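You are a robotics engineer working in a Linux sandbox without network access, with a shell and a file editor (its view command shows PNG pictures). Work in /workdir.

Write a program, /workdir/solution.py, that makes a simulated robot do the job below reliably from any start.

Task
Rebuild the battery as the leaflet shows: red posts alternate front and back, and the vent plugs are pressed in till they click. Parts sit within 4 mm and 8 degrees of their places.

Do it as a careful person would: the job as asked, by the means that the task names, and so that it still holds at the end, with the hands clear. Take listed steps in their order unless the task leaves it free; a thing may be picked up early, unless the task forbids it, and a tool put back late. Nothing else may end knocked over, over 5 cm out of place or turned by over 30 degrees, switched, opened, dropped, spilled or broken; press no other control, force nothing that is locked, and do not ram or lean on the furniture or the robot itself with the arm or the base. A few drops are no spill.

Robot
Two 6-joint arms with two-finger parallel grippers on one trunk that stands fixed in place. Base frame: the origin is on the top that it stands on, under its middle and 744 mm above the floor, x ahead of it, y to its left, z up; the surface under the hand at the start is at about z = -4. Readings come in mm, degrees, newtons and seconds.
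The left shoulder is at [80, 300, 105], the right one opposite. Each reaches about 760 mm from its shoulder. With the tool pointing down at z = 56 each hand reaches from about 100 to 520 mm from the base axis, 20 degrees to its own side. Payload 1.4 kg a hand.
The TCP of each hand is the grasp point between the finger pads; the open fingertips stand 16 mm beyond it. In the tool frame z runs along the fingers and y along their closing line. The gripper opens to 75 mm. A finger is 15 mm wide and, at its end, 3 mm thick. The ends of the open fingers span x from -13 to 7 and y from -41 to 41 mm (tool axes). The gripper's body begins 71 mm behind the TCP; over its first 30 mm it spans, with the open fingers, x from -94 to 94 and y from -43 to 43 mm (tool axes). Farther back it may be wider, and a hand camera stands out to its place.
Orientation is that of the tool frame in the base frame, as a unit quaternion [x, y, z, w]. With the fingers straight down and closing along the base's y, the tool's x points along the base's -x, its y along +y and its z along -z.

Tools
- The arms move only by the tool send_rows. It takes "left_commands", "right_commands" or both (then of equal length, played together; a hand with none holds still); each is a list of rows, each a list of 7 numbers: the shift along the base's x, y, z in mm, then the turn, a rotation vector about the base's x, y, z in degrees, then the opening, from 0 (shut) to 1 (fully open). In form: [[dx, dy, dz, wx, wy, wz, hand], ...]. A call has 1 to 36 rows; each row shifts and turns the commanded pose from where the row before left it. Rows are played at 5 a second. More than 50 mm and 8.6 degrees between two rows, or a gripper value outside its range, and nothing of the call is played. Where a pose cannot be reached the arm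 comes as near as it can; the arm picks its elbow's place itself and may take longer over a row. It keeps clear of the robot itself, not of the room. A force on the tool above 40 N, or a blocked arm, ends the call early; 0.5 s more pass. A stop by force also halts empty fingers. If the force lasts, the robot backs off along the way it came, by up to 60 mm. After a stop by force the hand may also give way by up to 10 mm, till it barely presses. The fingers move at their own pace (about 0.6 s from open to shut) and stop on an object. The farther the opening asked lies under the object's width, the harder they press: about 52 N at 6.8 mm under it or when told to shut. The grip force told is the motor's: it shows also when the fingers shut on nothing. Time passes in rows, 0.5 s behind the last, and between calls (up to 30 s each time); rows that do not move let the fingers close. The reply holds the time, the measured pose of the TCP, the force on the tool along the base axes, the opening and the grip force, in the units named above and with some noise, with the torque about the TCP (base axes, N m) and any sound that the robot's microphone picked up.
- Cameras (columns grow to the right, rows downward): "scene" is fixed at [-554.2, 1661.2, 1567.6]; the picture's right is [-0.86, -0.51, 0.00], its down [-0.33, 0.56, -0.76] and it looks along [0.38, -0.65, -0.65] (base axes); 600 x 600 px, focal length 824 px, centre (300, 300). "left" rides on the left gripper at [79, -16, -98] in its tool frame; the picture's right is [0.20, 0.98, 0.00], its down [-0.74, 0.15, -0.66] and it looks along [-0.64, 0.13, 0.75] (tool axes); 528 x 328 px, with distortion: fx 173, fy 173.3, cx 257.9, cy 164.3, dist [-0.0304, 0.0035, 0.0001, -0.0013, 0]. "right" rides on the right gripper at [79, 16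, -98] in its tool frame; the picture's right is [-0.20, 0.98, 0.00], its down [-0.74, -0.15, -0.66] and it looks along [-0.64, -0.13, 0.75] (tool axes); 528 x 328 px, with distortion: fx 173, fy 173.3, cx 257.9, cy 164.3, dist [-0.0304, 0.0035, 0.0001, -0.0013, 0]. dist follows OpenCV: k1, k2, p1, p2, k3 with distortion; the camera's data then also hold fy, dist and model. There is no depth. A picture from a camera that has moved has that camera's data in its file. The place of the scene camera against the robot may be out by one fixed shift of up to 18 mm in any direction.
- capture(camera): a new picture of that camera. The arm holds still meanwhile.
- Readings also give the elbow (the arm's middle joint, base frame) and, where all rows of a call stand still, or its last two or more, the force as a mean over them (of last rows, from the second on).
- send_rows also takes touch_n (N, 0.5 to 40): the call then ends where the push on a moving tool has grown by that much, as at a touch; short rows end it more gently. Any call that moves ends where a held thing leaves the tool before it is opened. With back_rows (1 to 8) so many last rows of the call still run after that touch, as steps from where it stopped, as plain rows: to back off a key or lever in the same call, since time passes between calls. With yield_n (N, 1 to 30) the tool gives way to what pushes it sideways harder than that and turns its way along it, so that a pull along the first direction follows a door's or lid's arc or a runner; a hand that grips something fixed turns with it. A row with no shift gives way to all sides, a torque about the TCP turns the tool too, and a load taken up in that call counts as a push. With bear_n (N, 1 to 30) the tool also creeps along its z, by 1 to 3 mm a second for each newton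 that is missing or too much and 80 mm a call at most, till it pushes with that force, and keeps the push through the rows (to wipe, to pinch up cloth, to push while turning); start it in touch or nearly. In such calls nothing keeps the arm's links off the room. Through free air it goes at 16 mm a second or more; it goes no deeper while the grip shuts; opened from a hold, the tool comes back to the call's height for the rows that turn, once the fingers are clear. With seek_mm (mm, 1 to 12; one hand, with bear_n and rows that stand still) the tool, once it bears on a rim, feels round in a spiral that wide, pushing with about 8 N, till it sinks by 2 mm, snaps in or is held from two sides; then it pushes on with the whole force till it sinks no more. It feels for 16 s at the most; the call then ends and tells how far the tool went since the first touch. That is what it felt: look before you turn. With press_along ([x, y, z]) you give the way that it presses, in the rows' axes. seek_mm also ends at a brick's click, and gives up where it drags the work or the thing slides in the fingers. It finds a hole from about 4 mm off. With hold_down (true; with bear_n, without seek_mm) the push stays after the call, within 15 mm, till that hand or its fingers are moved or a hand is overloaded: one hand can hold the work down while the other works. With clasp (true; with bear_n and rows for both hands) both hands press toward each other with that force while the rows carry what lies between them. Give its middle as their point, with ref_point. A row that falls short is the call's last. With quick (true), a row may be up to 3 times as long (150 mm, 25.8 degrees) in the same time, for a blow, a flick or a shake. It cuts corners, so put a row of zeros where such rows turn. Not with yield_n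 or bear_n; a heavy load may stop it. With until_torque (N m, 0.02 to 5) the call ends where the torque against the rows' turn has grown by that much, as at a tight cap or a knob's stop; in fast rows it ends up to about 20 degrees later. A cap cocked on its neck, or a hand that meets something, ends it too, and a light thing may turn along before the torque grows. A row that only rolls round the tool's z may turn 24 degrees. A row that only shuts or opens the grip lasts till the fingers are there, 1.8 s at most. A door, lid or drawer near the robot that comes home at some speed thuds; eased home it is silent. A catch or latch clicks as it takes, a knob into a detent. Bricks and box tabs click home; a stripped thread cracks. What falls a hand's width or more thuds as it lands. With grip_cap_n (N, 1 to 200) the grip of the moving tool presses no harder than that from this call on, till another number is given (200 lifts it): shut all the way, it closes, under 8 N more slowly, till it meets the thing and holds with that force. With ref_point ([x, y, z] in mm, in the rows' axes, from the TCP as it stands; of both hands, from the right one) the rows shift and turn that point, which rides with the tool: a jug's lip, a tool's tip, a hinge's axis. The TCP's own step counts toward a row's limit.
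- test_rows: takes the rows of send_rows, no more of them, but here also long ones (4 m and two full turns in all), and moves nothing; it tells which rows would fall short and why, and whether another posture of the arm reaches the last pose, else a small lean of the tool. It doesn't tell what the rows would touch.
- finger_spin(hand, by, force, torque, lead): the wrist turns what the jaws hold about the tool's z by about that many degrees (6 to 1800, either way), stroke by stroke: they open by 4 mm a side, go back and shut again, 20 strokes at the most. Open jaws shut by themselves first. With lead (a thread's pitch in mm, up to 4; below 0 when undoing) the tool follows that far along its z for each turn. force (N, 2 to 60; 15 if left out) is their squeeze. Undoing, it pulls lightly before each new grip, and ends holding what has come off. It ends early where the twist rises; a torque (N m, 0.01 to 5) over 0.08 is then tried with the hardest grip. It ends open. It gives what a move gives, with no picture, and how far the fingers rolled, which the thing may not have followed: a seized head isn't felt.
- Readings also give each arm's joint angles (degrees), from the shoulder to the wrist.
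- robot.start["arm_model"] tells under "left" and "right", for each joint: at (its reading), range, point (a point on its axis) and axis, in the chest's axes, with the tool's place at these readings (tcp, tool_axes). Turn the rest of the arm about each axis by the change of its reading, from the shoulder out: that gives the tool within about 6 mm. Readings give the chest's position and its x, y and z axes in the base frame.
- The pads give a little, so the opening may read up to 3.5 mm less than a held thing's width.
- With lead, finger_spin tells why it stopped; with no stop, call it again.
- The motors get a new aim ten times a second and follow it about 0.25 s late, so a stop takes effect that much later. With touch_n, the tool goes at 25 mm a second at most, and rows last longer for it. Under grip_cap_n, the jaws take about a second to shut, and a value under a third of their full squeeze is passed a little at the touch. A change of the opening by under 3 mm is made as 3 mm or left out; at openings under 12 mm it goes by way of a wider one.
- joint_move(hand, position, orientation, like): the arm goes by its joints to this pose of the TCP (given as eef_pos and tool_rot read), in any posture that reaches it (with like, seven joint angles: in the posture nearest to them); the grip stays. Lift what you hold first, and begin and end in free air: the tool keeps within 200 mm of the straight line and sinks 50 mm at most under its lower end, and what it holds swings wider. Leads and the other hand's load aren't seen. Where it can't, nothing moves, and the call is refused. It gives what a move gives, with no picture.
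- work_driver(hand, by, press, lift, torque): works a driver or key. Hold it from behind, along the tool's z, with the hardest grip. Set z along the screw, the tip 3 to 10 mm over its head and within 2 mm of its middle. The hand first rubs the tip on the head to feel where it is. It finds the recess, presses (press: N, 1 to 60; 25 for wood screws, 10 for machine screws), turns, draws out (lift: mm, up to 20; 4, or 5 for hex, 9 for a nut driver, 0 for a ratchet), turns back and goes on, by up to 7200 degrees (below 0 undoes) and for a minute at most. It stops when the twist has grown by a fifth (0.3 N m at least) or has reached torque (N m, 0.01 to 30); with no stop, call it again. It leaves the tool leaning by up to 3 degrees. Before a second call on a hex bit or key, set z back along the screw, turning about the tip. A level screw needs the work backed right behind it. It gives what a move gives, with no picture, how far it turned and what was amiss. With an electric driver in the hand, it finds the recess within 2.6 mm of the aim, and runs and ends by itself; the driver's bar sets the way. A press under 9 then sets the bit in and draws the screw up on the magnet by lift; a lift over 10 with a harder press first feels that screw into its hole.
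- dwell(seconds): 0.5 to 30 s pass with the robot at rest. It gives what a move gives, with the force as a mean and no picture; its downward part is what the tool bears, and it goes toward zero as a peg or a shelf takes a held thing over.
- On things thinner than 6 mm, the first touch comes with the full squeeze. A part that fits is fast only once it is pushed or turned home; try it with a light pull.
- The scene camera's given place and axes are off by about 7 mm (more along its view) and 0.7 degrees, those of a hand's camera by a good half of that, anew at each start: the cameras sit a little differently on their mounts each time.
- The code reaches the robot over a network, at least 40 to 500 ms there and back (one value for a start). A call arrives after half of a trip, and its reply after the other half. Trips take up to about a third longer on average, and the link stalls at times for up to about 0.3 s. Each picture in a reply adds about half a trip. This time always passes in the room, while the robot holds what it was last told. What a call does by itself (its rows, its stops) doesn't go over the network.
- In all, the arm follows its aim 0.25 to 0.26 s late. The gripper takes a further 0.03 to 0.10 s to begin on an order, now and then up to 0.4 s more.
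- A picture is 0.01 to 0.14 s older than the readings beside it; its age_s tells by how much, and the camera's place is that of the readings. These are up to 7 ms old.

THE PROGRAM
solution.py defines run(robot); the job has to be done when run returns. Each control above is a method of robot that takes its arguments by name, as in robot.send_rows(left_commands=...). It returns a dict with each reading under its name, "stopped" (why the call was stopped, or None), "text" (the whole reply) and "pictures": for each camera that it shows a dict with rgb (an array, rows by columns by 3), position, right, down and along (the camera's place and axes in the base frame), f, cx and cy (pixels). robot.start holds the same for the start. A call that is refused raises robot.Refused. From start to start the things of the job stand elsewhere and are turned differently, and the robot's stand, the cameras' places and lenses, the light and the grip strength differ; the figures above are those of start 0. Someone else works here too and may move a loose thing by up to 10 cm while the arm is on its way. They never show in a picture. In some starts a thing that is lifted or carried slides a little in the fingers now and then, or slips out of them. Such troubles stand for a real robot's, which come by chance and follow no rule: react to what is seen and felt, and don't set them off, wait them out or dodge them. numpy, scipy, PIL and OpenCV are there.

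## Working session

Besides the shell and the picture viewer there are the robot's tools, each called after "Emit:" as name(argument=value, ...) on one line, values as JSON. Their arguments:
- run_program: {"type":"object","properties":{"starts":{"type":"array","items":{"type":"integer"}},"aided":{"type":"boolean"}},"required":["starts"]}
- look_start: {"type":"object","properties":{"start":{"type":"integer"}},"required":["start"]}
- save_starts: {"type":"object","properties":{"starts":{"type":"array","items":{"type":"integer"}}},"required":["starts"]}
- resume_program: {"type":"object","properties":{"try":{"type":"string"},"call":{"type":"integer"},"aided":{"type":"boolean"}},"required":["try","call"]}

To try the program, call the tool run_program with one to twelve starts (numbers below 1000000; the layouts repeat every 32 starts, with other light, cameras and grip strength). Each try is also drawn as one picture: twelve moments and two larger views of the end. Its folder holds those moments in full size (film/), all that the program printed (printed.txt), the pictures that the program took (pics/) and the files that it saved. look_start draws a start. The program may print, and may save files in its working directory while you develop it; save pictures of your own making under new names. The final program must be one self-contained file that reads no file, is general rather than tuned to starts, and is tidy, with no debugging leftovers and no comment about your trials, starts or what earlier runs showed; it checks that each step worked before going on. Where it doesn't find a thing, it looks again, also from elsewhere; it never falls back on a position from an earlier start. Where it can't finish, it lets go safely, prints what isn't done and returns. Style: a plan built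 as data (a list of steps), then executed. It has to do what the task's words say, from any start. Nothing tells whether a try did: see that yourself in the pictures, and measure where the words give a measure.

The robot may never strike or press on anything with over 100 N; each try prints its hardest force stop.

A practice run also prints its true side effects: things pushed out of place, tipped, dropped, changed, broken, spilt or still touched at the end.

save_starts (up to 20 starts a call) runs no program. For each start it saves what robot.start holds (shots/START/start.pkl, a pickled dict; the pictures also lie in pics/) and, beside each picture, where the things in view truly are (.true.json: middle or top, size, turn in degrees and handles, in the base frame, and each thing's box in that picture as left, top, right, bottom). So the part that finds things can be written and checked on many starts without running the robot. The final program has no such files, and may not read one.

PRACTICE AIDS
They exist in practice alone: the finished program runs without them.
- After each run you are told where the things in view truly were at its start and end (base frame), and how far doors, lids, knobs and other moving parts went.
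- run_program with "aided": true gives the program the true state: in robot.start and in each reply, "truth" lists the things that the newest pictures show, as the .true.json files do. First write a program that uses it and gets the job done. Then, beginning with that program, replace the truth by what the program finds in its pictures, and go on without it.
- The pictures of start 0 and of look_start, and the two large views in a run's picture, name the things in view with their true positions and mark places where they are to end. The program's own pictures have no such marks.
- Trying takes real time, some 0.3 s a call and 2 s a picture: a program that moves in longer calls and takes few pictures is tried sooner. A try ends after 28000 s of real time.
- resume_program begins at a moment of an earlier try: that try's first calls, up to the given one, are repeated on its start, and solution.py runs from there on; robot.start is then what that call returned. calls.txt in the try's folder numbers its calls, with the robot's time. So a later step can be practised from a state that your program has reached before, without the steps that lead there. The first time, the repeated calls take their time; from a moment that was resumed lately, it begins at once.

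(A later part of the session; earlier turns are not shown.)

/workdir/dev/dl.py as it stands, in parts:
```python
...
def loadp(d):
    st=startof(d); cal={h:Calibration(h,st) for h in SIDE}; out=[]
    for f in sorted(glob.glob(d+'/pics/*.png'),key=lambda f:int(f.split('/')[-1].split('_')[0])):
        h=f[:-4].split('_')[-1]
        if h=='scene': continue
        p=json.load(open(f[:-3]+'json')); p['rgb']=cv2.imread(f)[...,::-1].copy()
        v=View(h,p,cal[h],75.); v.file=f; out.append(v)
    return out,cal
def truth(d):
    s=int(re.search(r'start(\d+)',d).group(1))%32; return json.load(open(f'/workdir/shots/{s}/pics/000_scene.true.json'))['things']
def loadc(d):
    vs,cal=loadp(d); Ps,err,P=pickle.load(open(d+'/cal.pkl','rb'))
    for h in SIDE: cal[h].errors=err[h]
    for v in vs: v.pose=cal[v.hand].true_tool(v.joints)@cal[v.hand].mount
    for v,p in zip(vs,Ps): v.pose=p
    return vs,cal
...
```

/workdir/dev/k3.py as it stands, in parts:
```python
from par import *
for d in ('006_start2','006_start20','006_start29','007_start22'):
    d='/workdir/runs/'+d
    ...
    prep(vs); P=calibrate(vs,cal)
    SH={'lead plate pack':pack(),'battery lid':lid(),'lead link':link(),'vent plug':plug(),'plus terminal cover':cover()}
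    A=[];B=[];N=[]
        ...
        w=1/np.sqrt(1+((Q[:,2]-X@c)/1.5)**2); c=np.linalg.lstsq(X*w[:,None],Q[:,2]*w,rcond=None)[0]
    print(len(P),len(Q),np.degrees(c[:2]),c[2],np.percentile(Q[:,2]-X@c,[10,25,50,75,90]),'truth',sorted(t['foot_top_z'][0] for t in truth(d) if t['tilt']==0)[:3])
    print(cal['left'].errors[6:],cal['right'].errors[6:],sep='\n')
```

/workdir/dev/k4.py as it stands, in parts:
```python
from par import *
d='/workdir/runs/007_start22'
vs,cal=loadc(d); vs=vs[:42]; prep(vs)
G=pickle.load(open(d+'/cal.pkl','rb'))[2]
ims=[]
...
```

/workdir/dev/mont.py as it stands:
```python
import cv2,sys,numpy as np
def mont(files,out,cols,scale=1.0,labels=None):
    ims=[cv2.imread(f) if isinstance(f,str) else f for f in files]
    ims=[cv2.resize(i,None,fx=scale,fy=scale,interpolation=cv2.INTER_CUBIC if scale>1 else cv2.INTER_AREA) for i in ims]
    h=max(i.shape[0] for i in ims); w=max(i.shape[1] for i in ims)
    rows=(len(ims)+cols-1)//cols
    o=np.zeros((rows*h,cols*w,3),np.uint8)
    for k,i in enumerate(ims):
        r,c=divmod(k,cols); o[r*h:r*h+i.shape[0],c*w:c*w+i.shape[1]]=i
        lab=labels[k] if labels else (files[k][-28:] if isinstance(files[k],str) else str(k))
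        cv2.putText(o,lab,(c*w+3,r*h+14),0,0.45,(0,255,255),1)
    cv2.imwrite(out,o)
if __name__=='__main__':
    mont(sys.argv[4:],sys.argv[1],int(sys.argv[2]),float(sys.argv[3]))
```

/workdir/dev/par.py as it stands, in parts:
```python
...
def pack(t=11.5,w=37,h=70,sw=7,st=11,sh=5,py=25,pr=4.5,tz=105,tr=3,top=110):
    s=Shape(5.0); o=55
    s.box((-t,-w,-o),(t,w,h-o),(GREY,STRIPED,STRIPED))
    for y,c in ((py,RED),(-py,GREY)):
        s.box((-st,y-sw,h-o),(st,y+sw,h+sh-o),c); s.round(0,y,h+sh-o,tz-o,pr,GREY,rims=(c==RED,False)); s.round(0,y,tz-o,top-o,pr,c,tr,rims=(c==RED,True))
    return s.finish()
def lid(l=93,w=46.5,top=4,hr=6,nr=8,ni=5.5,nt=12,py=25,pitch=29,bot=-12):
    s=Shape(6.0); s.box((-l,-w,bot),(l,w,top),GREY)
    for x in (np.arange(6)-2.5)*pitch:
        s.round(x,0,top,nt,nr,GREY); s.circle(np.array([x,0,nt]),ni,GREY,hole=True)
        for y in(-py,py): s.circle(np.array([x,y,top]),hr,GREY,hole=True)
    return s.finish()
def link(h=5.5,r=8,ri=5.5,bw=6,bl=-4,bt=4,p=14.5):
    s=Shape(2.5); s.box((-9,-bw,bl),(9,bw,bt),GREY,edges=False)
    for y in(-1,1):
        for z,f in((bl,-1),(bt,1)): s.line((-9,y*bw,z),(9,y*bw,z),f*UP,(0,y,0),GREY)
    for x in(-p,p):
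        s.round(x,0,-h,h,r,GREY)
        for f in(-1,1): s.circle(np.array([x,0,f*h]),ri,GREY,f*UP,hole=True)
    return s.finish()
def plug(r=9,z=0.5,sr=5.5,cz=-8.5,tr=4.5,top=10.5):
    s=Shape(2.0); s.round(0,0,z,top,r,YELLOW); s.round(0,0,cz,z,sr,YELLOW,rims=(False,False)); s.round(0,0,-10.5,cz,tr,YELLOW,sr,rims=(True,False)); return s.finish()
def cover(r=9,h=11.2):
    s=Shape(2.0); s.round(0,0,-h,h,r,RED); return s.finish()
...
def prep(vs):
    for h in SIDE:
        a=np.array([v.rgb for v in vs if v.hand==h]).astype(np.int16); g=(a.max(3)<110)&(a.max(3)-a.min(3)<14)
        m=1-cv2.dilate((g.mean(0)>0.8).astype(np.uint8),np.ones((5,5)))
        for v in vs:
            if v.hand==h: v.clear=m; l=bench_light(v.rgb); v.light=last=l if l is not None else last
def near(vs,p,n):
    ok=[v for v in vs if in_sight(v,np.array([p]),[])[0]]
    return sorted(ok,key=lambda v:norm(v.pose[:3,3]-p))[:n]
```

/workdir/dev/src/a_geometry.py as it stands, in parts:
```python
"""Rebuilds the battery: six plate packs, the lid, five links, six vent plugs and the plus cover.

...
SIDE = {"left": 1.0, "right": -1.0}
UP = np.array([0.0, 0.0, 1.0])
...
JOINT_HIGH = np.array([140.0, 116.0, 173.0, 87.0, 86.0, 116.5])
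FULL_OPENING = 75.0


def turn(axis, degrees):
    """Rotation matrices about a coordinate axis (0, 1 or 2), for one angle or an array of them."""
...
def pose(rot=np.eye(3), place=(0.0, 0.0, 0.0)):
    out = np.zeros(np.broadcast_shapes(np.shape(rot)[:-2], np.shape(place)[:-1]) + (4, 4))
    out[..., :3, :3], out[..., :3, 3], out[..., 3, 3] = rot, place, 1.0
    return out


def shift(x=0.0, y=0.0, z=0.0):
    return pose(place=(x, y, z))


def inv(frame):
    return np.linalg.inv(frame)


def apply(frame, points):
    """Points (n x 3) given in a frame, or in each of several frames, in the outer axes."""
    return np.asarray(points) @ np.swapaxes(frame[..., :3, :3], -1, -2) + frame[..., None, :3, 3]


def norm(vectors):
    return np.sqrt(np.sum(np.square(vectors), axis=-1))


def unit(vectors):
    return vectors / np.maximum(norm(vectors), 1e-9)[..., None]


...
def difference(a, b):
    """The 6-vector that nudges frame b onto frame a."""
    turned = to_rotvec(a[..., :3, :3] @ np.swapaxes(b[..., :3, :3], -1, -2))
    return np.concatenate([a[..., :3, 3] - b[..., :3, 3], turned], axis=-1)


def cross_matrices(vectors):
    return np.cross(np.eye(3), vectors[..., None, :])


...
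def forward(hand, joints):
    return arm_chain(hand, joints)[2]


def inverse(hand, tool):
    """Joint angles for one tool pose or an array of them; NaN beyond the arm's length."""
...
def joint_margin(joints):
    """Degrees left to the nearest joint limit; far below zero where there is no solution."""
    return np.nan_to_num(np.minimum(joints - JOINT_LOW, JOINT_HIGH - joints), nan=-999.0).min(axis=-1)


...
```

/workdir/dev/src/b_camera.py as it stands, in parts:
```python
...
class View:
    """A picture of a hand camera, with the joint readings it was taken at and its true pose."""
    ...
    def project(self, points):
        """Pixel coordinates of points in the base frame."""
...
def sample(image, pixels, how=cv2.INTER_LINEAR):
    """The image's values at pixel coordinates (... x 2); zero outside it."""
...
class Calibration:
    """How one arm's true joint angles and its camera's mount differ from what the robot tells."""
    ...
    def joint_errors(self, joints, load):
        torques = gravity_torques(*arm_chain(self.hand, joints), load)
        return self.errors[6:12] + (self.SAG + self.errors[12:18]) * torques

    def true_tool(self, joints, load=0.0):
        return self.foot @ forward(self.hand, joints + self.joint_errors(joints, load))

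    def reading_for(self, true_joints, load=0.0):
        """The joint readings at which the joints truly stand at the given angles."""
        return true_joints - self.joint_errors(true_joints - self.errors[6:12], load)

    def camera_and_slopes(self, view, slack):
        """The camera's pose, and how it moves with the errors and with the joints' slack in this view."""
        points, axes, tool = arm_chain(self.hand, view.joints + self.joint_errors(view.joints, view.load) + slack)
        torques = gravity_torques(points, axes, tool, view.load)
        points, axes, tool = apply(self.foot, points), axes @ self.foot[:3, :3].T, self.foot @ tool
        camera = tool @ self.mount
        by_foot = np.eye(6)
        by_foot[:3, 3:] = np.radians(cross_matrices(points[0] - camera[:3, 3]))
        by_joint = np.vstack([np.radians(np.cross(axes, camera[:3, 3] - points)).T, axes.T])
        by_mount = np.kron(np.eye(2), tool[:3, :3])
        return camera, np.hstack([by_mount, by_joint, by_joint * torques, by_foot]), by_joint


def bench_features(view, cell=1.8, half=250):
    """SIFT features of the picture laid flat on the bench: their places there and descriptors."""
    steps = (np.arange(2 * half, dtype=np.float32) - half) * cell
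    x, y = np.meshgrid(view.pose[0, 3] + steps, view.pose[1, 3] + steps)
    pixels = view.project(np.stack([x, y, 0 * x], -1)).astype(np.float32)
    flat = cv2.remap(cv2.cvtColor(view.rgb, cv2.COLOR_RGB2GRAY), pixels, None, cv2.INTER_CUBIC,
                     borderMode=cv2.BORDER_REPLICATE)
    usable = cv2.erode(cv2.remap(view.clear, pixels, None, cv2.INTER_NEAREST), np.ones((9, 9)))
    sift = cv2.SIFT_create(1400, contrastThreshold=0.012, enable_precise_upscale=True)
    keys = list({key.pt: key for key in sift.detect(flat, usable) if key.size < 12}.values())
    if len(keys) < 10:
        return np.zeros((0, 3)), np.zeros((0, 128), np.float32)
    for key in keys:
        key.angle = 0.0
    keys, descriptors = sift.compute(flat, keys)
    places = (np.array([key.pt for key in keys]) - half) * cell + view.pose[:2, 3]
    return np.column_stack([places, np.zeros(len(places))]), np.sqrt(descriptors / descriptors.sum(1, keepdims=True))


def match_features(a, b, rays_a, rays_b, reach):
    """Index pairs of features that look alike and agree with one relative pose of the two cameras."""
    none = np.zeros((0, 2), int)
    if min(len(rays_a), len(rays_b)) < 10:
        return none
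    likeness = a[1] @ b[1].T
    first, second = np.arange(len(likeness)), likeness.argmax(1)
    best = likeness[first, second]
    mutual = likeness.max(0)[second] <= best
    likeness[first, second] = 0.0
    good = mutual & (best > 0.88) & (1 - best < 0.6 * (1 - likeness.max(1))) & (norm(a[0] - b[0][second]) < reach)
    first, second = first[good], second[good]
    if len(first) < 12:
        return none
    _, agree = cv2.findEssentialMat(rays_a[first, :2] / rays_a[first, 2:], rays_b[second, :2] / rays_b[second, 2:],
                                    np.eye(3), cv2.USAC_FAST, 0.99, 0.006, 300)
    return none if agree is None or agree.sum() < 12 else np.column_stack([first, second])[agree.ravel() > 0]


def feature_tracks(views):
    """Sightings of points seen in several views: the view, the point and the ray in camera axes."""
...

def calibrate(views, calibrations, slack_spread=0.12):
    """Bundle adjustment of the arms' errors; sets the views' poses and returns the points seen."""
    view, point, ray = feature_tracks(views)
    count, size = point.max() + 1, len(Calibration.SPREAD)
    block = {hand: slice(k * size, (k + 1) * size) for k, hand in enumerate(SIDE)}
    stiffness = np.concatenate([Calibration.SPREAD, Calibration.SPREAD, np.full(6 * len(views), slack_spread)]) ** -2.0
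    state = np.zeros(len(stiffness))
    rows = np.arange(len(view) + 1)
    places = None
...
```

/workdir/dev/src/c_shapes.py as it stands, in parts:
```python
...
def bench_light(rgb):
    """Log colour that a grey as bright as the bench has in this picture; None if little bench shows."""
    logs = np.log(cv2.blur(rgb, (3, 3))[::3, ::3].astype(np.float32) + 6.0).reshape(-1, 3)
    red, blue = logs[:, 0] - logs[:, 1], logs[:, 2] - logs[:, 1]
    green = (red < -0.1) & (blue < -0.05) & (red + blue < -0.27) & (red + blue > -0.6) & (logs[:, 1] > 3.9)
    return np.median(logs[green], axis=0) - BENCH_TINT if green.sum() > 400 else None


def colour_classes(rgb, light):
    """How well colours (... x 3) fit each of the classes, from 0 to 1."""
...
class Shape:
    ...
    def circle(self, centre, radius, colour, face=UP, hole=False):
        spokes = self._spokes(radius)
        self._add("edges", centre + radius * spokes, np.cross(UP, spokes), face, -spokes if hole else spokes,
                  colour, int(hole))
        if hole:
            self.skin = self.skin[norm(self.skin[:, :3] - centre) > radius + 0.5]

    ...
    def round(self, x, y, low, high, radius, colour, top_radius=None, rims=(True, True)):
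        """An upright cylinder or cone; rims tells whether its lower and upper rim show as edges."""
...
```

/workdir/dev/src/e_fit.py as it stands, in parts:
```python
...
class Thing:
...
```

```bash
cd /workdir/dev && python - <<'E'
s=open('src/b_camera.py').read()
a=s.index('def bench_features'); b=s.index('def match_features')
s=s[:a]+'''def laid_flat(view, corner, size, cell, colours):
    """The picture's brightness on a grid on the bench (rows along y), and where it has these colours."""
    x, y = np.meshgrid(*(corner[k] + np.arange(size[k], dtype=np.float32) * cell for k in (0, 1)))
    pixels = view.project(np.stack([x, y, 0 * x], -1)).astype(np.float32)
    flat = cv2.remap(cv2.cvtColor(view.rgb, cv2.COLOR_RGB2GRAY), pixels, None, cv2.INTER_CUBIC,
                     borderMode=cv2.BORDER_REPLICATE)
    plain = colour_classes(cv2.blur(view.rgb, (3, 3)), view.light)[..., colours].sum(2) > 0.4
    plain = cv2.morphologyEx(view.clear * plain, cv2.MORPH_CLOSE, np.ones((4, 4)))
    return flat, cv2.remap(plain, pixels, None, cv2.INTER_NEAREST)


def bench_features(view, cell=1.8, half=210):
    """SIFT features of the bench and its boards: their places and descriptors."""
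    corner = view.pose[:2, 3] - half * cell
    flat, usable = laid_flat(view, corner, (2 * half, 2 * half), cell, [GREEN, WOOD])
    sift = cv2.SIFT_create(0, contrastThreshold=0.004, enable_precise_upscale=True)
    keys = {key.pt: key for key in sift.detect(flat, cv2.erode(usable, np.ones((3, 3)))) if key.size < 14}
    keys = sorted(keys.values(), key=lambda key: -key.response)[:1000]
    if len(keys) < 10:
        return np.zeros((0, 3)), np.zeros((0, 128), np.float32)
    for key in keys:
        key.angle = 0.0
    keys, descriptors = sift.compute(flat, keys)
    places = np.array([key.pt for key in keys]) * cell + corner
    return np.column_stack([places, np.zeros(len(places))]), np.sqrt(descriptors / descriptors.sum(1, keepdims=True))


'''+s[b:]
a=s.index('def calibrate(')
s=s[:a]+'''def patch_tracks(views, cell=1.5, window=25):
    """Sightings of patches of the bare bench, found by matching each view with the mean of all."""
    size, reach = np.ceil((AREA[1] - AREA[0]) / cell).astype(int), 380.0
    total, weights, pieces = np.zeros(size[::-1], np.float32), np.zeros(size[::-1], np.float32), []
    for view in views:
        low, high = (np.clip((view.pose[:2, 3] + way - AREA[0]) // cell, 0, size).astype(int) for way in (-reach, reach))
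        flat, bare = laid_flat(view, AREA[0] + low * cell, high - low, cell, [GREEN])
        bare = cv2.erode(bare, np.ones((5, 5))).astype(np.float32)
        logs = np.log(flat.astype(np.float32) + 6.0)
        smooth = cv2.GaussianBlur(logs * bare, (0, 0), 4.0) / (cv2.GaussianBlur(bare, (0, 0), 4.0) + 1e-6)
        grain = cv2.GaussianBlur(np.clip(1500.0 * (logs - smooth), -120, 120) * bare, (0, 0), 0.8)
        region = np.s_[low[1]:high[1], low[0]:high[0]]
        total[region] += grain
        weights[region] += bare
        pieces.append((low, region, (grain + 128.5).astype(np.uint8), cv2.blur(bare, (window, window)) > 0.9))
    mean = (total / np.maximum(weights, 1.0) + 128.5).astype(np.uint8)
    patches = cv2.goodFeaturesToTrack(mean, 1200, 1e-4, 14, mask=(weights > 3.5).astype(np.uint8), blockSize=15)[:, 0]
    sightings = []
    for k, (view, (low, region, grain, bare)) in enumerate(zip(views, pieces)):
        which = np.flatnonzero(sample(bare.astype(np.uint8), patches - low, cv2.INTER_NEAREST))
        if len(which):
            before = (patches[which] - low).astype(np.float32)
            after = cv2.calcOpticalFlowPyrLK(mean[region].copy(), grain, before, None, winSize=(window, window),
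                                             maxLevel=1)[0]
            around = np.mgrid[-10:11:2, -10:11:2].reshape(2, -1).T
            a, b = (sample(image, at[:, None] + around) - 128.0 for image, at in ((mean[region], before), (grain, after)))
            good = (np.sum(unit(a) * unit(b), 1) > 0.55) & (norm(after - before) < 5.0)
            places = np.column_stack([(after[good] + low) * cell + AREA[0], np.zeros(good.sum())])
            sightings.append((np.full(good.sum(), k), which[good], unit(apply(inv(view.pose), places))))
    view, patch, ray = map(np.concatenate, zip(*sightings))
    return view, np.unique(patch, return_inverse=True)[1], ray


def adjust(views, calibrations, tracks, scales, flatness, slack_spread=0.12):
    """Bundle adjustment of the arms' errors on points within flatness of the bench, which becomes z = 0."""
    view, point, ray = tracks
    count, size = point.max() + 1, len(Calibration.SPREAD)
    block = {hand: slice(k * size, (k + 1) * size) for k, hand in enumerate(SIDE)}
    stiffness = np.concatenate([Calibration.SPREAD, Calibration.SPREAD, np.full(6 * len(views), slack_spread)]) ** -2.0
    state = np.concatenate([*(calibrations[hand].errors for hand in SIDE), np.zeros(6 * len(views))])
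    rows = np.arange(len(view) + 1)
    places = None
    for scale in scales:
        slopes = np.zeros((len(views), 6, len(state)))
        for k, each in enumerate(views):
            own = slice(2 * size + 6 * k, 2 * size + 6 * k + 6)
            calibrations[each.hand].errors = state[block[each.hand]].copy()
            each.pose, slopes[k, :, block[each.hand]], slopes[k, :, own] = \\
                calibrations[each.hand].camera_and_slopes(each, state[own])
        slopes = slopes.reshape(-1, len(state))
        cameras = np.array([each.pose for each in views])[view]
        seen = np.einsum("nij,nj->ni", cameras[:, :3, :3], ray)
        if scale > 4.0 or places is None:
            across = np.eye(3) - seen[:, :, None] * seen[:, None, :]
            left, right = np.tile(np.diag([1e-6, 1e-6, flatness ** -2]), (count, 1, 1)), np.zeros((count, 3, 1))
            np.add.at(left, point, across)
            np.add.at(right, point, across @ cameras[:, :3, 3:])
            places = np.linalg.solve(left, right)[..., 0]
        offset = places[point] - cameras[:, :3, 3]
        toward = unit(offset)
        miss = 200.0 * norm(toward - seen)
        weight = (500.0 / np.sqrt(1.0 + (miss / scale) ** 2) / max(1.0, scale))[:, None, None]
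        by_place = weight * (np.eye(3) - toward[:, :, None] * toward[:, None, :]) / norm(offset)[:, None, None]
        by_camera = np.concatenate([-by_place, weight * np.radians(cross_matrices(seen))], 2)
        residual = ((toward - seen) * weight[:, 0]).ravel()
        curvature = np.tile(np.diag([1e-3, 1e-3, flatness ** -2]), (count, 1, 1))
        np.add.at(curvature, point, by_place.transpose(0, 2, 1) @ by_place)
        softness = sparse.bsr_matrix((np.linalg.inv(curvature), np.arange(count), np.arange(count + 1))).tocsr()
        by_place = sparse.bsr_matrix((by_place, point, rows), (3 * len(view), 3 * count)).tocsr()
        by_camera = sparse.bsr_matrix((by_camera, view, rows), (3 * len(view), 6 * len(views))).tocsr()
        coupling, pull = by_camera.T @ by_place, by_place.T @ residual + (places * UP).ravel() / flatness ** 2
        normal = slopes.T @ (by_camera.T @ by_camera - coupling @ softness @ coupling.T).toarray() @ slopes
        gradient = slopes.T @ (by_camera.T @ residual - coupling @ (softness @ pull))
        step = -np.linalg.solve(normal + np.diag(stiffness), gradient + stiffness * state)
        state += step
        places -= (softness @ (pull + coupling.T @ (slopes @ step))).reshape(-1, 3)
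    adjust.debug = (state, miss, view, normal + np.diag(stiffness), places)


def calibrate(views, calibrations):
    """Finds the arms' errors from views of the bench, and sets the views' poses."""
    adjust(views, calibrations, feature_tracks(views), (20.0, 10.0, 5.0, 3.0, 2.0, 1.0, 1.0, 0.6, 0.6, 0.6), 8.0)
    for _ in range(2):
        adjust(views, calibrations, patch_tracks(views), (2.0, 1.0, 0.5, 0.4, 0.4), 0.5)
'''
open('src/b_camera.py','w').write(s)
s=open('src/a_geometry.py').read()
s=s.replace("FULL_OPENING = 75.0\n","FULL_OPENING = 75.0\nAREA = np.array([[-180.0, -900.0], [810.0, 990.0]])\n")
open('src/a_geometry.py','w').write(s)
E
cat > k5.py <<'E'
from par import *
SH={'lead plate pack':pack(),'battery lid':lid(),'lead link':link(),'vent plug':plug(),'plus terminal cover':cover()}
for d in ('006_start2','006_start20','006_start29','007_start22'):
  d='/workdir/runs/'+d
  vs,cal=loadp(d)
  if '007' in d: vs=vs[:42]
  prep(vs); z0=min(t['foot_top_z'][0] for t in truth(d) if t['tilt']==0)
  for var in range(4):
    t0=time.time()
    if var==0: adjust(vs, cal, feature_tracks(vs), (20.0, 10.0, 5.0, 3.0, 2.0, 1.0, 1.0, 0.6, 0.6, 0.6), 8.0)
    else: adjust(vs, cal, patch_tracks(vs), (2.0, 1.0, 0.5, 0.4, 0.4), 0.5)
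    dt=time.time()-t0; st,miss,vi,H,P=adjust.debug
    A=[];B=[];N=[];S=[]
    for t in truth(d):
        if t['tilt']>0 or t['name'] not in SH: continue
        T=pose(turn(2,t['yaw']+180),np.add(t['centre'],[0,0,-z0])); w=near(vs,T[:3,3],12)
        f=fit(Thing(SH[t['name']],T),w,[12,8,3,1,1,3]); f=fit(f,w,[3,3,3,1,1,3])
        if f.score>.6: A.append(f.place);B.append(T[:3,3]);S.append(f.score);N.append(t['name'][-4:])
    A=np.array(A);B=np.array(B); R=Rotation.align_vectors(B-B.mean(0),A-A.mean(0))[0].as_matrix(); G=pose(R,B.mean(0)-R@A.mean(0))
    print(d[-7:],var,'%.1fs'%dt,len(P),len(miss),'miss %.2f'%np.median(miss),len(A),'score %.3f'%np.mean(S),(apply(G,A)-B).std(0),'%.4f'%np.sqrt(A.var(0).sum()/B.var(0).sum()),cal['left'].errors[:3],cal['right'].errors[:3],st[48:].reshape(-1,6).std(0))
  print(*zip(N,(A-B)[:,2].round(1).tolist())); print(st[:48].reshape(2,24))
  pickle.dump(([v.pose for v in vs],{h:cal[h].errors for h in SIDE},shift(z=z0)@G),open(d+'/cal.pkl','wb'))
E
python k5.py
```

```text
_start2 0 12.4s 2291 11934 miss 0.33 14 score 0.747 [0.22 0.32 0.77] 1.0002 [-2.7   1.68 -0.59] [ 0.49 -0.67 -1.9 ] [0.1  0.04 0.03 0.04 0.06 0.06]
_start2 1 2.4s 624 6568 miss 0.13 14 score 0.745 [0.21 0.28 0.69] 1.0004 [-2.79  1.74 -0.37] [ 0.44 -0.59 -1.91] [0.09 0.03 0.03 0.03 0.06 0.05]
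_start2 2 2.5s 638 6798 miss 0.12 14 score 0.746 [0.21 0.29 0.69] 1.0005 [-2.63  1.76 -0.66] [ 0.5  -0.52 -2.1 ] [0.09 0.03 0.03 0.03 0.06 0.05]
_start2 3 2.7s 645 6790 miss 0.13 14 score 0.746 [0.2  0.27 0.68] 1.0004 [-2.69  1.76 -0.44] [ 0.55 -0.54 -2.23] [0.09 0.03 0.03 0.03 0.06 0.05]
('pack', 1.4) ('pack', 0.6) ('pack', 1.5) ('pack', 2.1) (' lid', -2.2) ('link', 0.5) ('link', 1.3) ('link', 0.8) ('link', 0.6) ('link', 0.3) ('over', -1.1) ('plug', -0.2) ('plug', -0.5) ('plug', -0.5)
[[-2.69  1.76 -0.44 -0.1  -0.24 -0.   -0.97 -0.01 -0.37  2.46  1.62 -2.6   0.   -0.   -0.   -0.07 -0.06 -0.06 11.84 -4.23  3.35  0.11 -0.9  -0.  ]
 [ 0.55 -0.54 -2.23  0.42  0.45 -0.03 -0.76  0.08  0.42 -1.33  0.04  4.55  0.   -0.    0.   -0.19 -0.13 -0.07 -7.7   3.63  7.37  0.14 -1.08 -0.  ]]
start20 0 11.7s 2149 11645 miss 0.30 15 score 0.713 [0.41 0.39 0.42] 0.9993 [-0.85  3.41  0.18] [-2.89 -3.05  1.78] [0.09 0.04 0.04 0.06 0.08 0.08]
start20 1 2.1s 608 6410 miss 0.16 15 score 0.715 [0.39 0.34 0.41] 1.0001 [-0.76  3.34  0.21] [-2.82 -2.9   2.01] [0.09 0.03 0.04 0.06 0.08 0.07]
start20 2 2.1s 616 6538 miss 0.16 15 score 0.714 [0.41 0.33 0.4 ] 1.0002 [-0.77  3.36  0.14] [-2.71 -2.92  1.64] [0.1  0.03 0.04 0.06 0.09 0.08]
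start20 3 2.2s 630 6669 miss 0.16 15 score 0.716 [0.41 0.33 0.38] 1.0005 [-0.77  3.34  0.23] [-2.73 -2.88  1.93] [0.1  0.03 0.04 0.06 0.09 0.08]
('pack', 1.4) ('pack', 1.2) ('pack', 0.8) ('pack', 1.7) ('pack', 0.7) ('pack', 1.2) (' lid', -1.8) ('link', -0.2) ('link', -0.3) ('link', -0.4) ('link', -0.0) ('over', -0.6) ('plug', -1.3) ('plug', -1.2) ('plug', -1.4)
[[-0.77  3.34  0.23  0.03 -0.3  -0.05  0.95  0.51 -0.23  1.08 -1.22 -2.06  0.   -0.    0.   -0.15 -0.08 -0.05  3.43  0.71  6.02  0.07 -1.1   0.  ]
 [-2.72 -2.88  1.93 -0.01 -0.51  0.03  1.26  0.69 -0.58  6.45 -1.24  2.31  0.   -0.02 -0.01  0.21  0.22 -0.08 29.68  2.23  1.13 -0.22 -0.99  0.  ]]
start29 0 11.4s 2543 14893 miss 0.25 11 score 0.754 [0.36 0.23 0.62] 0.9993 [-2.69  1.95  1.04] [ 5.09 -2.35 -2.78] [0.11 0.04 0.05 0.06 0.09 0.07]
start29 1 2.3s 685 7515 miss 0.12 11 score 0.762 [0.43 0.31 0.56] 0.9979 [-3.17  1.62  0.57] [ 5.16 -2.42 -3.06] [0.11 0.04 0.04 0.06 0.09 0.07]
start29 2 2.5s 701 7967 miss 0.12 11 score 0.764 [0.34 0.29 0.59] 0.9985 [-2.91  1.71 -0.64] [ 5.15 -2.4  -3.04] [0.11 0.04 0.04 0.06 0.08 0.07]
start29 3 2.4s 711 7927 miss 0.12 11 score 0.763 [0.32 0.28 0.58] 0.9988 [-2.68  1.68 -1.17] [ 5.26 -2.42 -3.18] [0.11 0.04 0.04 0.07 0.08 0.08]
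('pack', 0.8) (' lid', -2.3) ('link', -0.5) ('link', -0.2) ('link', -0.3) ('link', -0.8) ('link', -0.5) ('over', -0.5) ('plug', -1.2) ('plug', -1.5) ('plug', -1.7)
[[-2.68  1.68 -1.17  0.25  0.19 -0.03 -0.4   0.25 -0.29  3.    2.28  0.07  0.   -0.   -0.   -0.09 -0.01 -0.04 15.77 -2.47  4.51 -0.01 -0.89 -0.  ]
 [ 5.26 -2.42 -3.17  0.19 -0.2   0.04  0.14  0.76  0.45  5.02 -0.79  2.17  0.   -0.02 -0.    0.09 -0.13 -0.06 30.16  4.4   3.17 -0.39 -1.45  0.  ]]
start22 0 5.4s 667 2747 miss 0.30 12 score 0.706 [0.48 0.7  0.96] 1.0032 [-2.23  0.88  4.49] [ 0.97  0.12 -3.11] [0.07 0.04 0.02 0.03 0.04 0.05]
start22 1 1.3s 437 2476 miss 0.13 13 score 0.711 [0.49 0.61 0.93] 1.0028 [-2.36  0.59  4.93] [ 0.74  0.02 -2.43] [0.07 0.02 0.02 0.03 0.05 0.05]
start22 2 1.2s 480 2858 miss 0.11 13 score 0.715 [0.46 0.51 0.95] 1.0023 [-2.29  0.68  4.58] [ 0.77 -0.02 -2.94] [0.08 0.02 0.02 0.03 0.05 0.05]
start22 3 1.3s 479 2829 miss 0.11 13 score 0.714 [0.43 0.48 0.93] 1.0021 [-2.3   0.67  4.61] [ 0.79 -0.01 -2.96] [0.07 0.02 0.02 0.03 0.05 0.05]
('pack', 0.9) ('pack', 2.2) ('pack', 2.3) ('pack', 1.3) ('pack', 1.0) ('link', -0.8) ('link', -0.3) ('link', -0.2) ('link', -0.6) ('link', -0.2) ('over', -1.0) ('plug', -1.7) ('plug', -1.7)
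[[ -2.3    0.67   4.61  -0.15  -0.18  -0.01   0.07   0.44  -0.14  -3.77   0.63   0.2    0.    -0.01   0.    -0.08  -0.15   0.   -19.82   0.73   3.83  -0.1   -0.96   0.  ]
 [  0.79  -0.01  -2.97   0.02   0.23   0.01   0.1    0.17  -0.33  -1.28  -0.01  -0.25   0.    -0.01  -0.01  -0.07   0.04   0.    -8.52   0.1    1.69   0.08  -0.71   0.  ]]
```

```bash
cd /workdir/dev && cat > src/d_arm.py <<'E'


# --------------------------------------------------------------------------------------------------
# Moving the arms
# --------------------------------------------------------------------------------------------------


class Arm:
    """One arm: its readings, its commanded pose, and rows that make up for its joints' friction."""

    FRICTION = np.array([0.28, 0.6, 0.35, 0.55, 0.45, 0.3])

    def __init__(self, robot, hand):
        self.robot, self.hand = robot, hand
        self.calibration = Calibration(hand, robot.start)
        self.opening, self.load = FULL_OPENING, 0.0
        self.note(robot.start)
        self.aim, self.command = self.joints, forward(hand, self.joints)
        self.lead, self.bias = np.zeros(6), np.zeros(6)

    def note(self, reply):
        hand = self.hand
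        told = pose(Rotation.from_quat(reply[hand + "_tool_rot"]).as_matrix(), reply[hand + "_eef_pos"])
        self.joints, self.width = inverse(hand, told), reply[hand + "_grip_width"]
        self.force = np.array(reply[hand + "_wrist_force"], float)

    def tool_at(self, joints):
        return self.calibration.true_tool(joints, self.load)

    @property
    def tool(self):
        return self.tool_at(self.joints)

    def joints_for(self, tool):
        return self.calibration.reading_for(tool, self.load)

    def rows_along(self, path):
        rows = []
        for joints in path:
            self.lead = np.clip(self.lead + 4.0 * (joints - self.aim), -self.FRICTION, self.FRICTION)
            command = forward(self.hand, joints + self.lead + self.bias)
            rows.append([*difference(command, self.command).tolist(), float(self.opening / FULL_OPENING)])
            self.aim, self.command = joints, command
        return rows

    def play(self, path, **options):
        return play_together({self: path}, **options)


def play_together(paths, **options):
    """Takes the arms along their paths of joint readings, one row to each entry; returns the last reply."""
    robot, length = next(iter(paths)).robot, len(next(iter(paths.values())))
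    for first in range(0, length, 36):
        rows = {arm.hand + "_commands": arm.rows_along(path[first:first + 36]) for arm, path in paths.items()}
        reply = robot.send_rows(**rows, **options)
        for arm in paths:
            arm.note(reply)
        if reply["stopped"]:
            break
    return reply


def joint_line(start, end, stride=40.0):
    """Joint readings from start (left out) to end, in steps of at most stride mm at the tool."""
    shares = np.linspace(0.0, 1.0, 41)
    tools = forward("left", start + shares[:, None] * (end - start))
    steps = difference(tools[1:], tools[:-1])
    way = np.cumsum(np.append(0.0, np.maximum(norm(steps[:, :3]), 5.8 * norm(steps[:, 3:])) + 1e-6))
    marks = np.linspace(0.0, way[-1], int(way[-1] / stride) + 2)[1:]
    return start + np.interp(marks, way, shares)[:, None] * (end - start)
E
python - <<'E'
s=open('/workdir/dev/src/b_camera.py').read()
a=s.index('    def reading_for'); b=s.index('    def camera_and_slopes')
s=s[:a]+'''    def reading_for(self, tool, load=0.0):
        """The joint readings at which the tool truly has this pose (or these); NaN beyond reach."""
        joints = inverse(self.hand, inv(self.foot) @ tool)
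        return joints - self.joint_errors(joints - self.errors[6:12], load)

'''+s[b:]
open('/workdir/dev/src/b_camera.py','w').write(s)
E
cat > cov.py <<'E'
from par import *
vs,cal=loadc('/workdir/runs/006_start2'); prep(vs)
SURVEY=([[y,-25,95,86,25,-110] for y in (70,48,25,0,-25,-50,-75)]+[[y,15,55,84,25,-110] for y in (-60,-40,-20,0,20,40)]
 +[[30,5,75,86,0,-65],[12,12,70,80,-12,-25],[-12,0,80,86,12,15],[-32,14,68,82,-8,-15],[15,5,76,86,8,55]]
 +[[y,15,55,84,-25,110] for y in (60,40,20,0,-20,-40)]+[[y,-25,95,86,-25,110] for y in (-70,-48,-25,0,25,50,75)])
if __name__=='__main__':
  x,y=np.meshgrid(np.arange(-180,810,5.),np.arange(-900,990,5.),indexing='ij'); P=np.stack([x,y,0*x],-1); out=[]
  for el in(35,60):
    n=np.zeros(x.shape)
    for h in SIDE:
        v=[v for v in vs if v.hand==h][0]
        for q in SURVEY:
            v.pose=forward(h,q)@cal[h].told_mount
            if h=='left' and el==35: print(q,forward(h,q)[:3,3].round(),v.pose[:3,3].round())
            n+=(sample(v.clear,v.project(P),0)>0)*(unit(v.pose[:3,3]-P)[...,2]>np.sin(np.radians(el)))
    im=cv2.applyColorMap(np.clip(n*20,0,255).astype(np.uint8),cv2.COLORMAP_JET); im=cv2.resize(im,None,fx=2,fy=2,interpolation=0)
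    for s in range(32):
        for t in truth(f'start{s}'):
            if 'blue' not in t['name']: cv2.circle(im,(int((t['centre'][1]+900)/2.5),int((t['centre'][0]+180)/2.5)),2,(255,255,255) if 'pack' in t['name'] else (0,0,0),-1)
    out.append(im[::-1,::-1].copy())
  mont(out,'/workdir/view/a.png',2); print(len(SURVEY),sum(len(joint_line(np.array(a,float),np.array(b,float))) for a,b in zip(SURVEY,SURVEY[1:])))
E
python cov.py
```

```text
[70, -25, 95, 86, 25, -110] [ 33. 540. 301.] [-11. 515. 418.]
[48, -25, 95, 86, 25, -110] [125. 533. 301.] [ 75. 526. 418.]
[25, -25, 95, 86, 25, -110] [210. 489. 301.] [162. 502. 418.]
[0, -25, 95, 86, 25, -110] [276. 408. 301.] [238. 440. 418.]
[-25, -25, 95, 86, 25, -110] [301. 306. 301.] [280. 352. 418.]
[-50, -25, 95, 86, 25, -110] [281. 204. 301.] [281. 254. 418.]
[-75, -25, 95, 86, 25, -110] [220. 119. 301.] [241. 165. 418.]
[-60, 15, 55, 84, 25, -110] [355.   5. 321.] [361.  58. 435.]
[-40, 15, 55, 84, 25, -110] [438. 124. 321.] [426. 176. 435.]
[-20, 15, 55, 84, 25, -110] [475. 264. 321.] [446. 308. 435.]
[0, 15, 55, 84, 25, -110] [462. 408. 321.] [420. 440. 435.]
[20, 15, 55, 84, 25, -110] [401. 539. 321.] [350. 555. 435.]
[40, 15, 55, 84, 25, -110] [299. 641. 321.] [246. 638. 435.]
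[30, 5, 75, 86, 0, -65] [312. 492. 232.] [218. 513. 314.]
[12, 12, 70, 80, -12, -25] [401. 356. 216.] [292. 372. 278.]
[-12, 0, 80, 86, 12, 15] [326. 267. 228.] [225. 232. 295.]
[-32, 14, 68, 82, -8, -15] [345. 108. 212.] [266. 179. 281.]
[15, 5, 76, 86, 8, 55] [359. 367. 222.] [332. 269. 299.]
[60, 15, 55, 84, -25, 110] [355. 595. 321.] [367. 572. 445.]
[40, 15, 55, 84, -25, 110] [438. 476. 321.] [442. 451. 445.]
[20, 15, 55, 84, -25, 110] [475. 336. 321.] [470. 311. 445.]
[0, 15, 55, 84, -25, 110] [462. 192. 321.] [449. 170. 445.]
[-20, 15, 55, 84, -25, 110] [401.  61. 321.] [381.  45. 445.]
[-40, 15, 55, 84, -25, 110] [299. -41. 321.] [275. -50. 445.]
[-70, -25, 95, 86, -25, 110] [ 33.  60. 301.] [  9.  61. 426.]
[-48, -25, 95, 86, -25, 110] [125.  67. 301.] [102.  59. 426.]
[-25, -25, 95, 86, -25, 110] [210. 111. 301.] [193.  95. 426.]
[0, -25, 95, 86, -25, 110] [276. 192. 301.] [267. 170. 426.]
[25, -25, 95, 86, -25, 110] [301. 294. 301.] [303. 270. 426.]
[50, -25, 95, 86, -25, 110] [281. 396. 301.] [293. 375. 426.]
[75, -25, 95, 86, -25, 110] [220. 481. 301.] [239. 467. 426.]
31 159
```

View /workdir/view/a.png

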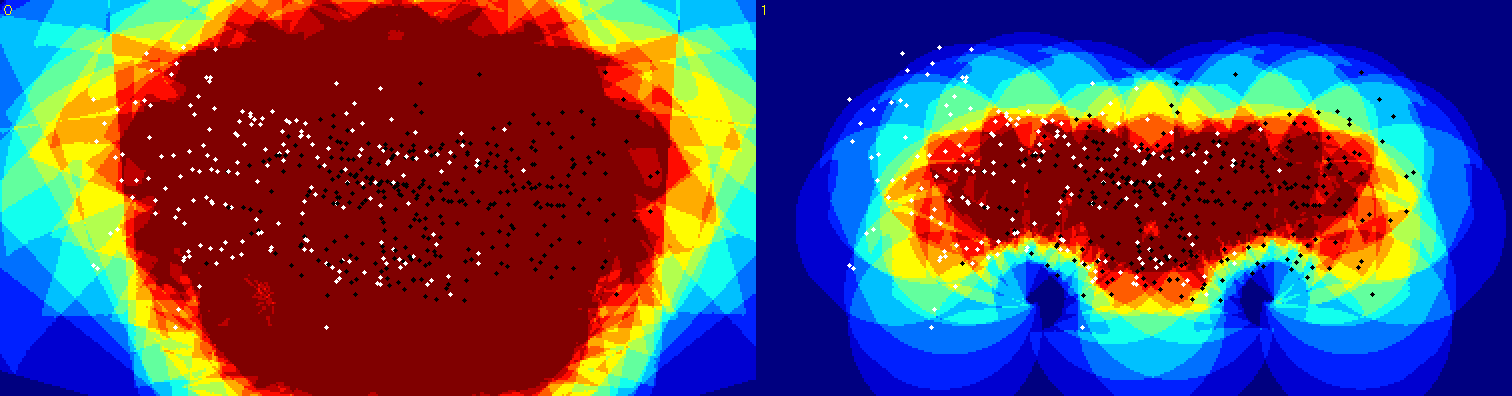

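```bash
cd /workdir/dev && cat > harness.py <<'E'


import pickle, time
np.set_printoptions(precision=2, suppress=True, linewidth=220)
class Logged:
    def __init__(s, robot):
        s.r=robot; s.start=robot.start; s.Refused=robot.Refused; s.f=open('log.pkl','wb'); s.n=0; s.put('start',{},robot.start); s.clock=0
    def put(s,name,kw,r):
        r=dict(r); r['pictures']={c:{k:v for k,v in p.items() if k!='rgb'} for c,p in r.get('pictures',{}).items()}
        pickle.dump((name,kw,r),s.f); s.f.flush()
    def __getattr__(s,name):
        def call(**kw):
            r=getattr(s.r,name)(**kw); s.n+=1; s.put(name,kw,r); s.clock=r.get('clock',s.clock); return r
        return call
E
cat > surv.py <<'E'
SURVEY = np.array([[yaw, -25, 95, 86, 25, -110] for yaw in np.linspace(68, -90, 8)]
                  + [[yaw, 15, 55, 84, 25, -110] for yaw in np.linspace(-68, 48, 6)]
                  + [[25, 5, 75, 86, 0, -65], [-5, 12, 70, 80, -12, -25], [-32, 0, 80, 86, 12, 15], [15, 5, 76, 86, 8, 55]]
                  + [[yaw, 15, 55, 84, -25, 110] for yaw in np.linspace(68, -48, 6)]
                  + [[yaw, -25, 95, 86, -25, 110] for yaw in np.linspace(-68, 90, 8)], float)
def go(arms,q):
    ends={a:q+np.array([16*SIDE[a.hand],0,0,0,0,0]) for a in arms}
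    ps={a:joint_line(a.aim,ends[a],42) for a in arms}; n=max(map(len,ps.values()))+1
    return play_together({a:np.vstack([p,np.tile(p[-1],(n-len(p),1))]) for a,p in ps.items()})
def survey(robot,arms):
    vs=[]; go(arms,np.array([0,0,70,80,0,0.]))
    for q in SURVEY:
        r=go(arms,q)
        if r['stopped']: print('STOP',r['stopped'])
        for a in arms: vs.append(View(a.hand,robot.capture(camera=a.hand)['pictures'][a.hand],a.calibration,75.))
    return vs
E
cat > e5.py <<'E'
def prep(vs):
    for h in SIDE:
        a=np.array([(v.rgb.max(2)<110)&(np.ptp(v.rgb,axis=2)<14) for v in vs if v.hand==h])
        m=1-cv2.dilate((a.mean(0)>0.8).astype(np.uint8),np.ones((5,5)))
        for v in vs:
            if v.hand==h: v.clear=m; l=bench_light(v.rgb); v.light=last=l if l is not None else last
def run(robot):
    robot=Logged(robot); L,R=arms=[Arm(robot,h) for h in SIDE]
    vs=survey(robot,arms); prep(vs); calibrate(vs,{a.hand:a.calibration for a in arms}); print('survey done',robot.clock)
    def mj(a,q,**kw):
        p=joint_line(a.aim,np.array(q,float)); r=a.play(np.vstack([p,p[-1]]),**kw)
        if r['stopped']: print('STOP',r['stopped'])
    go(arms,np.array([0,-20,90,86,0,0.]))
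    def ring(a,p,looks):
        for yaw,tilt,back in looks:
            Rm=turn(2,yaw)@turn(1,-tilt)@TOOL_DOWN; q=a.joints_for(pose(Rm,np.array(p)-Rm@np.array(back,float)))
            if joint_margin(q)<0: print('no',p,yaw,tilt); continue
            mj(a,q); robot.capture(camera=a.hand)
        mj(a,[a.aim[0],0,75,86,0,0])
    EXP(robot,L,R,mj,ring)
E
python - <<'E'
from dl import *
for t in truth('start16'): print(t['name'],t['centre'],t['yaw'],t['tilt'])
mont(['/workdir/shots/16/pics/000_scene.png'],'/workdir/view/a.png',1,1.6)
E
```

```text
lead plate pack [415.0, 195.0, 49.0] 6.0 0
lead plate pack [141.0, 158.0, 49.0] -174.0 0
lead plate pack [292.0, 130.0, 57.0] -37.0 0
lead plate pack [382.0, -113.0, 49.0] 38.0 0
lead plate pack [118.0, -131.0, 49.0] 20.0 0
lead plate pack [469.0, 239.0, 49.0] 175.0 0
battery lid [434.0, -348.0, 20.0] -83.0 0
lead link [351.0, -4.0, 0.0] -30.0 0
lead link [450.0, -186.0, 0.0] 15.0 0
lead link [231.0, -260.0, 6.0] -6.0 0
lead link [169.0, -33.0, 0.0] -83.0 0
lead link [137.0, -350.0, 0.0] -167.0 0
vent plug [329.0, -261.0, 13.0] 97.0 0
vent plug [334.0, -300.0, 13.0] 97.0 0
vent plug [339.0, -340.0, 13.0] 97.0 0
vent plug [343.0, -380.0, 13.0] 97.0 0
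```

View /workdir/view/a.png

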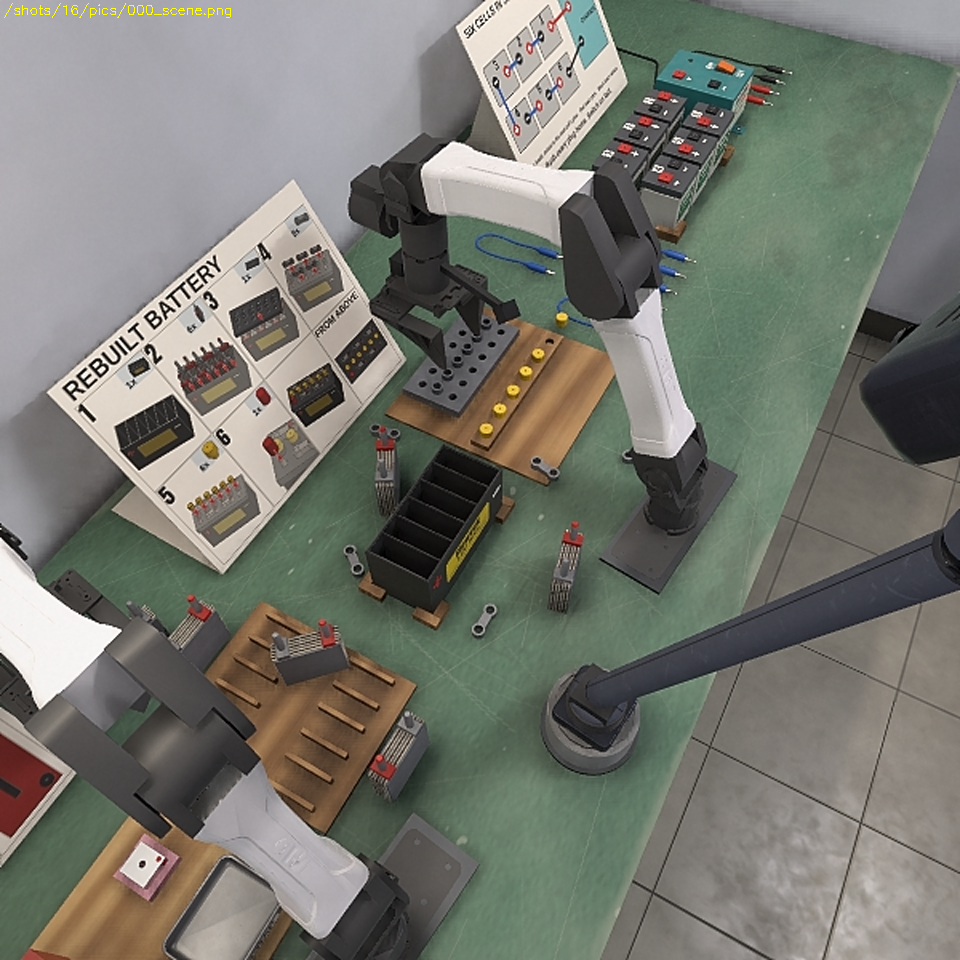

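```bash
cd /workdir/dev && cat >> e5.py <<'E'
C=np.array([390,-50,330.])
def hullposes():
    out=[]
    for pitch,lean,rolls in ((-30,0,(-110,-75,-40,0,40,75,110)),(-35,45,(110,50,-10,-90)),(-70,-15,(-90,-20,60))):
        for roll in rolls:
            Rm=turn(2,38)@turn(1,pitch)@turn(0,lean)@turn(2,roll)@TOOL_DOWN
            q=inverse('right',pose(Rm,C-Rm@[-20,0,-70])); out.append(np.clip(q,JOINT_LOW,JOINT_HIGH))
    return out
def observer():
    Rm=turn(2,-58)@turn(1,-65)@TOOL_DOWN
    return inverse('left',pose(Rm,C-Rm@(np.array([79,-16,-98])+310*unit(np.array([-.27,.06,.96])))))
def EXP(robot,L,R,mj,ring):
    ring(R,(231,-260,12),[(y,t,(25,0,85)) for y,t in((-70,20),(-10,20),(50,15),(100,10))])
    ring(R,(334,-300,20),[(y,t,(25,0,60)) for y,t in((-90,25),(-40,30),(10,30),(70,20))])
    ring(R,(434,-348,30),[(y,t,(25,0,85)) for y,t in((-100,30),(-50,10),(0,30),(0,5),(60,15))])
    ring(R,(275,-115,88),[(y,t,(30,0,100)) for y,t in((-30,30),(10,40),(10,15),(50,25),(100,20))])
    ring(L,(292,130,95),[(y,t,(25,0,95)) for y,t in((-120,25),(-80,30),(-40,40),(-40,15),(0,30),(45,25))])
    mj(R,[-20,0,70,80,0,0]); mj(L,[0,-30,110,50,0,0]); mj(L,observer()); robot.capture(camera='left')
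    qs=hullposes()
    for op,seq in((75.,qs),(18.,qs[::-1])):
        R.opening=op
        for q in seq: mj(R,q); robot.capture(camera='left')
    robot.capture(camera='right')
    mj(R,[-20,0,70,80,0,0]); mj(L,[0,-30,110,50,0,0]); mj(L,[40,-10,80,86,0,0])
    rng=np.random.default_rng(0)
    for k in range(8):
        q=np.array([-45,15,75,80,0,0.])+rng.normal(size=6)*[10,4,4,2,5,30]; mj(R,q); errs=[]
        for it in range(5):
            errs.append(difference(R.tool,R.tool_at(q))[:3])
            R.bias=R.bias+R.aim-R.joints; R.aim=R.joints; R.play([q])
        R.play([q]); e1=difference(R.tool,R.tool_at(q))[:3]; R.play([q]); e2=difference(R.tool,R.tool_at(q))[:3]
        T=shift(z=-10)@R.tool_at(q); R.play(joint_line(q,R.joints_for(T),3))
        print(*[e.round(1) for e in errs],'hold',e1.round(1),e2.round(1),'down',difference(R.tool,T)[:3].round(1)); R.bias=np.zeros(6)
    R.opening=0.
    for p,yaw in(((120,-560),-75),((200,-620),-60)):
        T=pose(turn(2,yaw)@TOOL_DOWN,[*p,80]); mj(R,R.joints_for(T)); T[2,3]=22; mj(R,R.joints_for(T))
        for d in ((0,0,-4),(0,0,-8),(0,0,-12),(0,0,-18),(0,0,-24),(6,0,-24),(-6,0,-24),(0,6,-24),(0,-6,-24),(0,0,-16),(0,0,20)):
            R.play(joint_line(R.aim,R.joints_for(shift(*d)@T),4)); print(d,(R.tool[:3,3]-[*p,0]).round(1),R.force)
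    R.play(joint_line(R.aim,R.joints_for(shift(z=-20)@T),4),touch_n=4); print('touch',R.tool[:3,3],R.force)
    for dz in (30,31):
        q=R.joints_for(shift(z=dz)@T); F=forward('right',q); t=robot.clock
        r=robot.joint_move(hand='right',position=F[:3,3].tolist(),orientation=Rotation.from_matrix(F[:3,:3]).as_quat().tolist()); R.note(r); print('jm',R.joints-q,robot.clock-t)
E
cat src/*.py harness.py surv.py e5.py > ../solution.py && cd .. && python -c "
from solution import *
print(observer(),forward('left',observer())[:3,3]); print(np.array(hullposes()))"
```

```text
[-27.6  -14.12  67.44  65.08 -27.3  -13.93] [290.71 103.95 410.14]
[[  33.42   17.47   58.75   73.85    2.29 -106.03]
 [  33.48   22.28   50.1    77.7     2.26  -71.08]
 [  34.76   27.07   41.15   81.82    1.62  -37.2 ]
 [  37.09   29.69   36.11   84.2     0.46    0.79]
 [  39.39   26.86   41.49   81.66   -0.69   38.8 ]
 [  40.62   22.02   50.49   77.52   -1.31   72.73]
 [  40.62   17.24   59.07   73.71   -1.31  107.73]
 [  28.77   17.91   61.44   74.29   49.73  116.5 ]
 [  28.84   25.9    47.08   80.59   49.7    61.63]
 [  26.97   32.06   39.19   84.35   50.5     4.27]
 [  24.66   25.95   54.9    77.37   51.41  -72.36]
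 [  37.21   -4.39  103.39   10.93  -14.26  -89.72]
 [  39.87   -1.3    95.86   15.62  -16.75  -20.67]
 [  44.6    -0.41   97.69   13.47  -21.19   57.58]]
```

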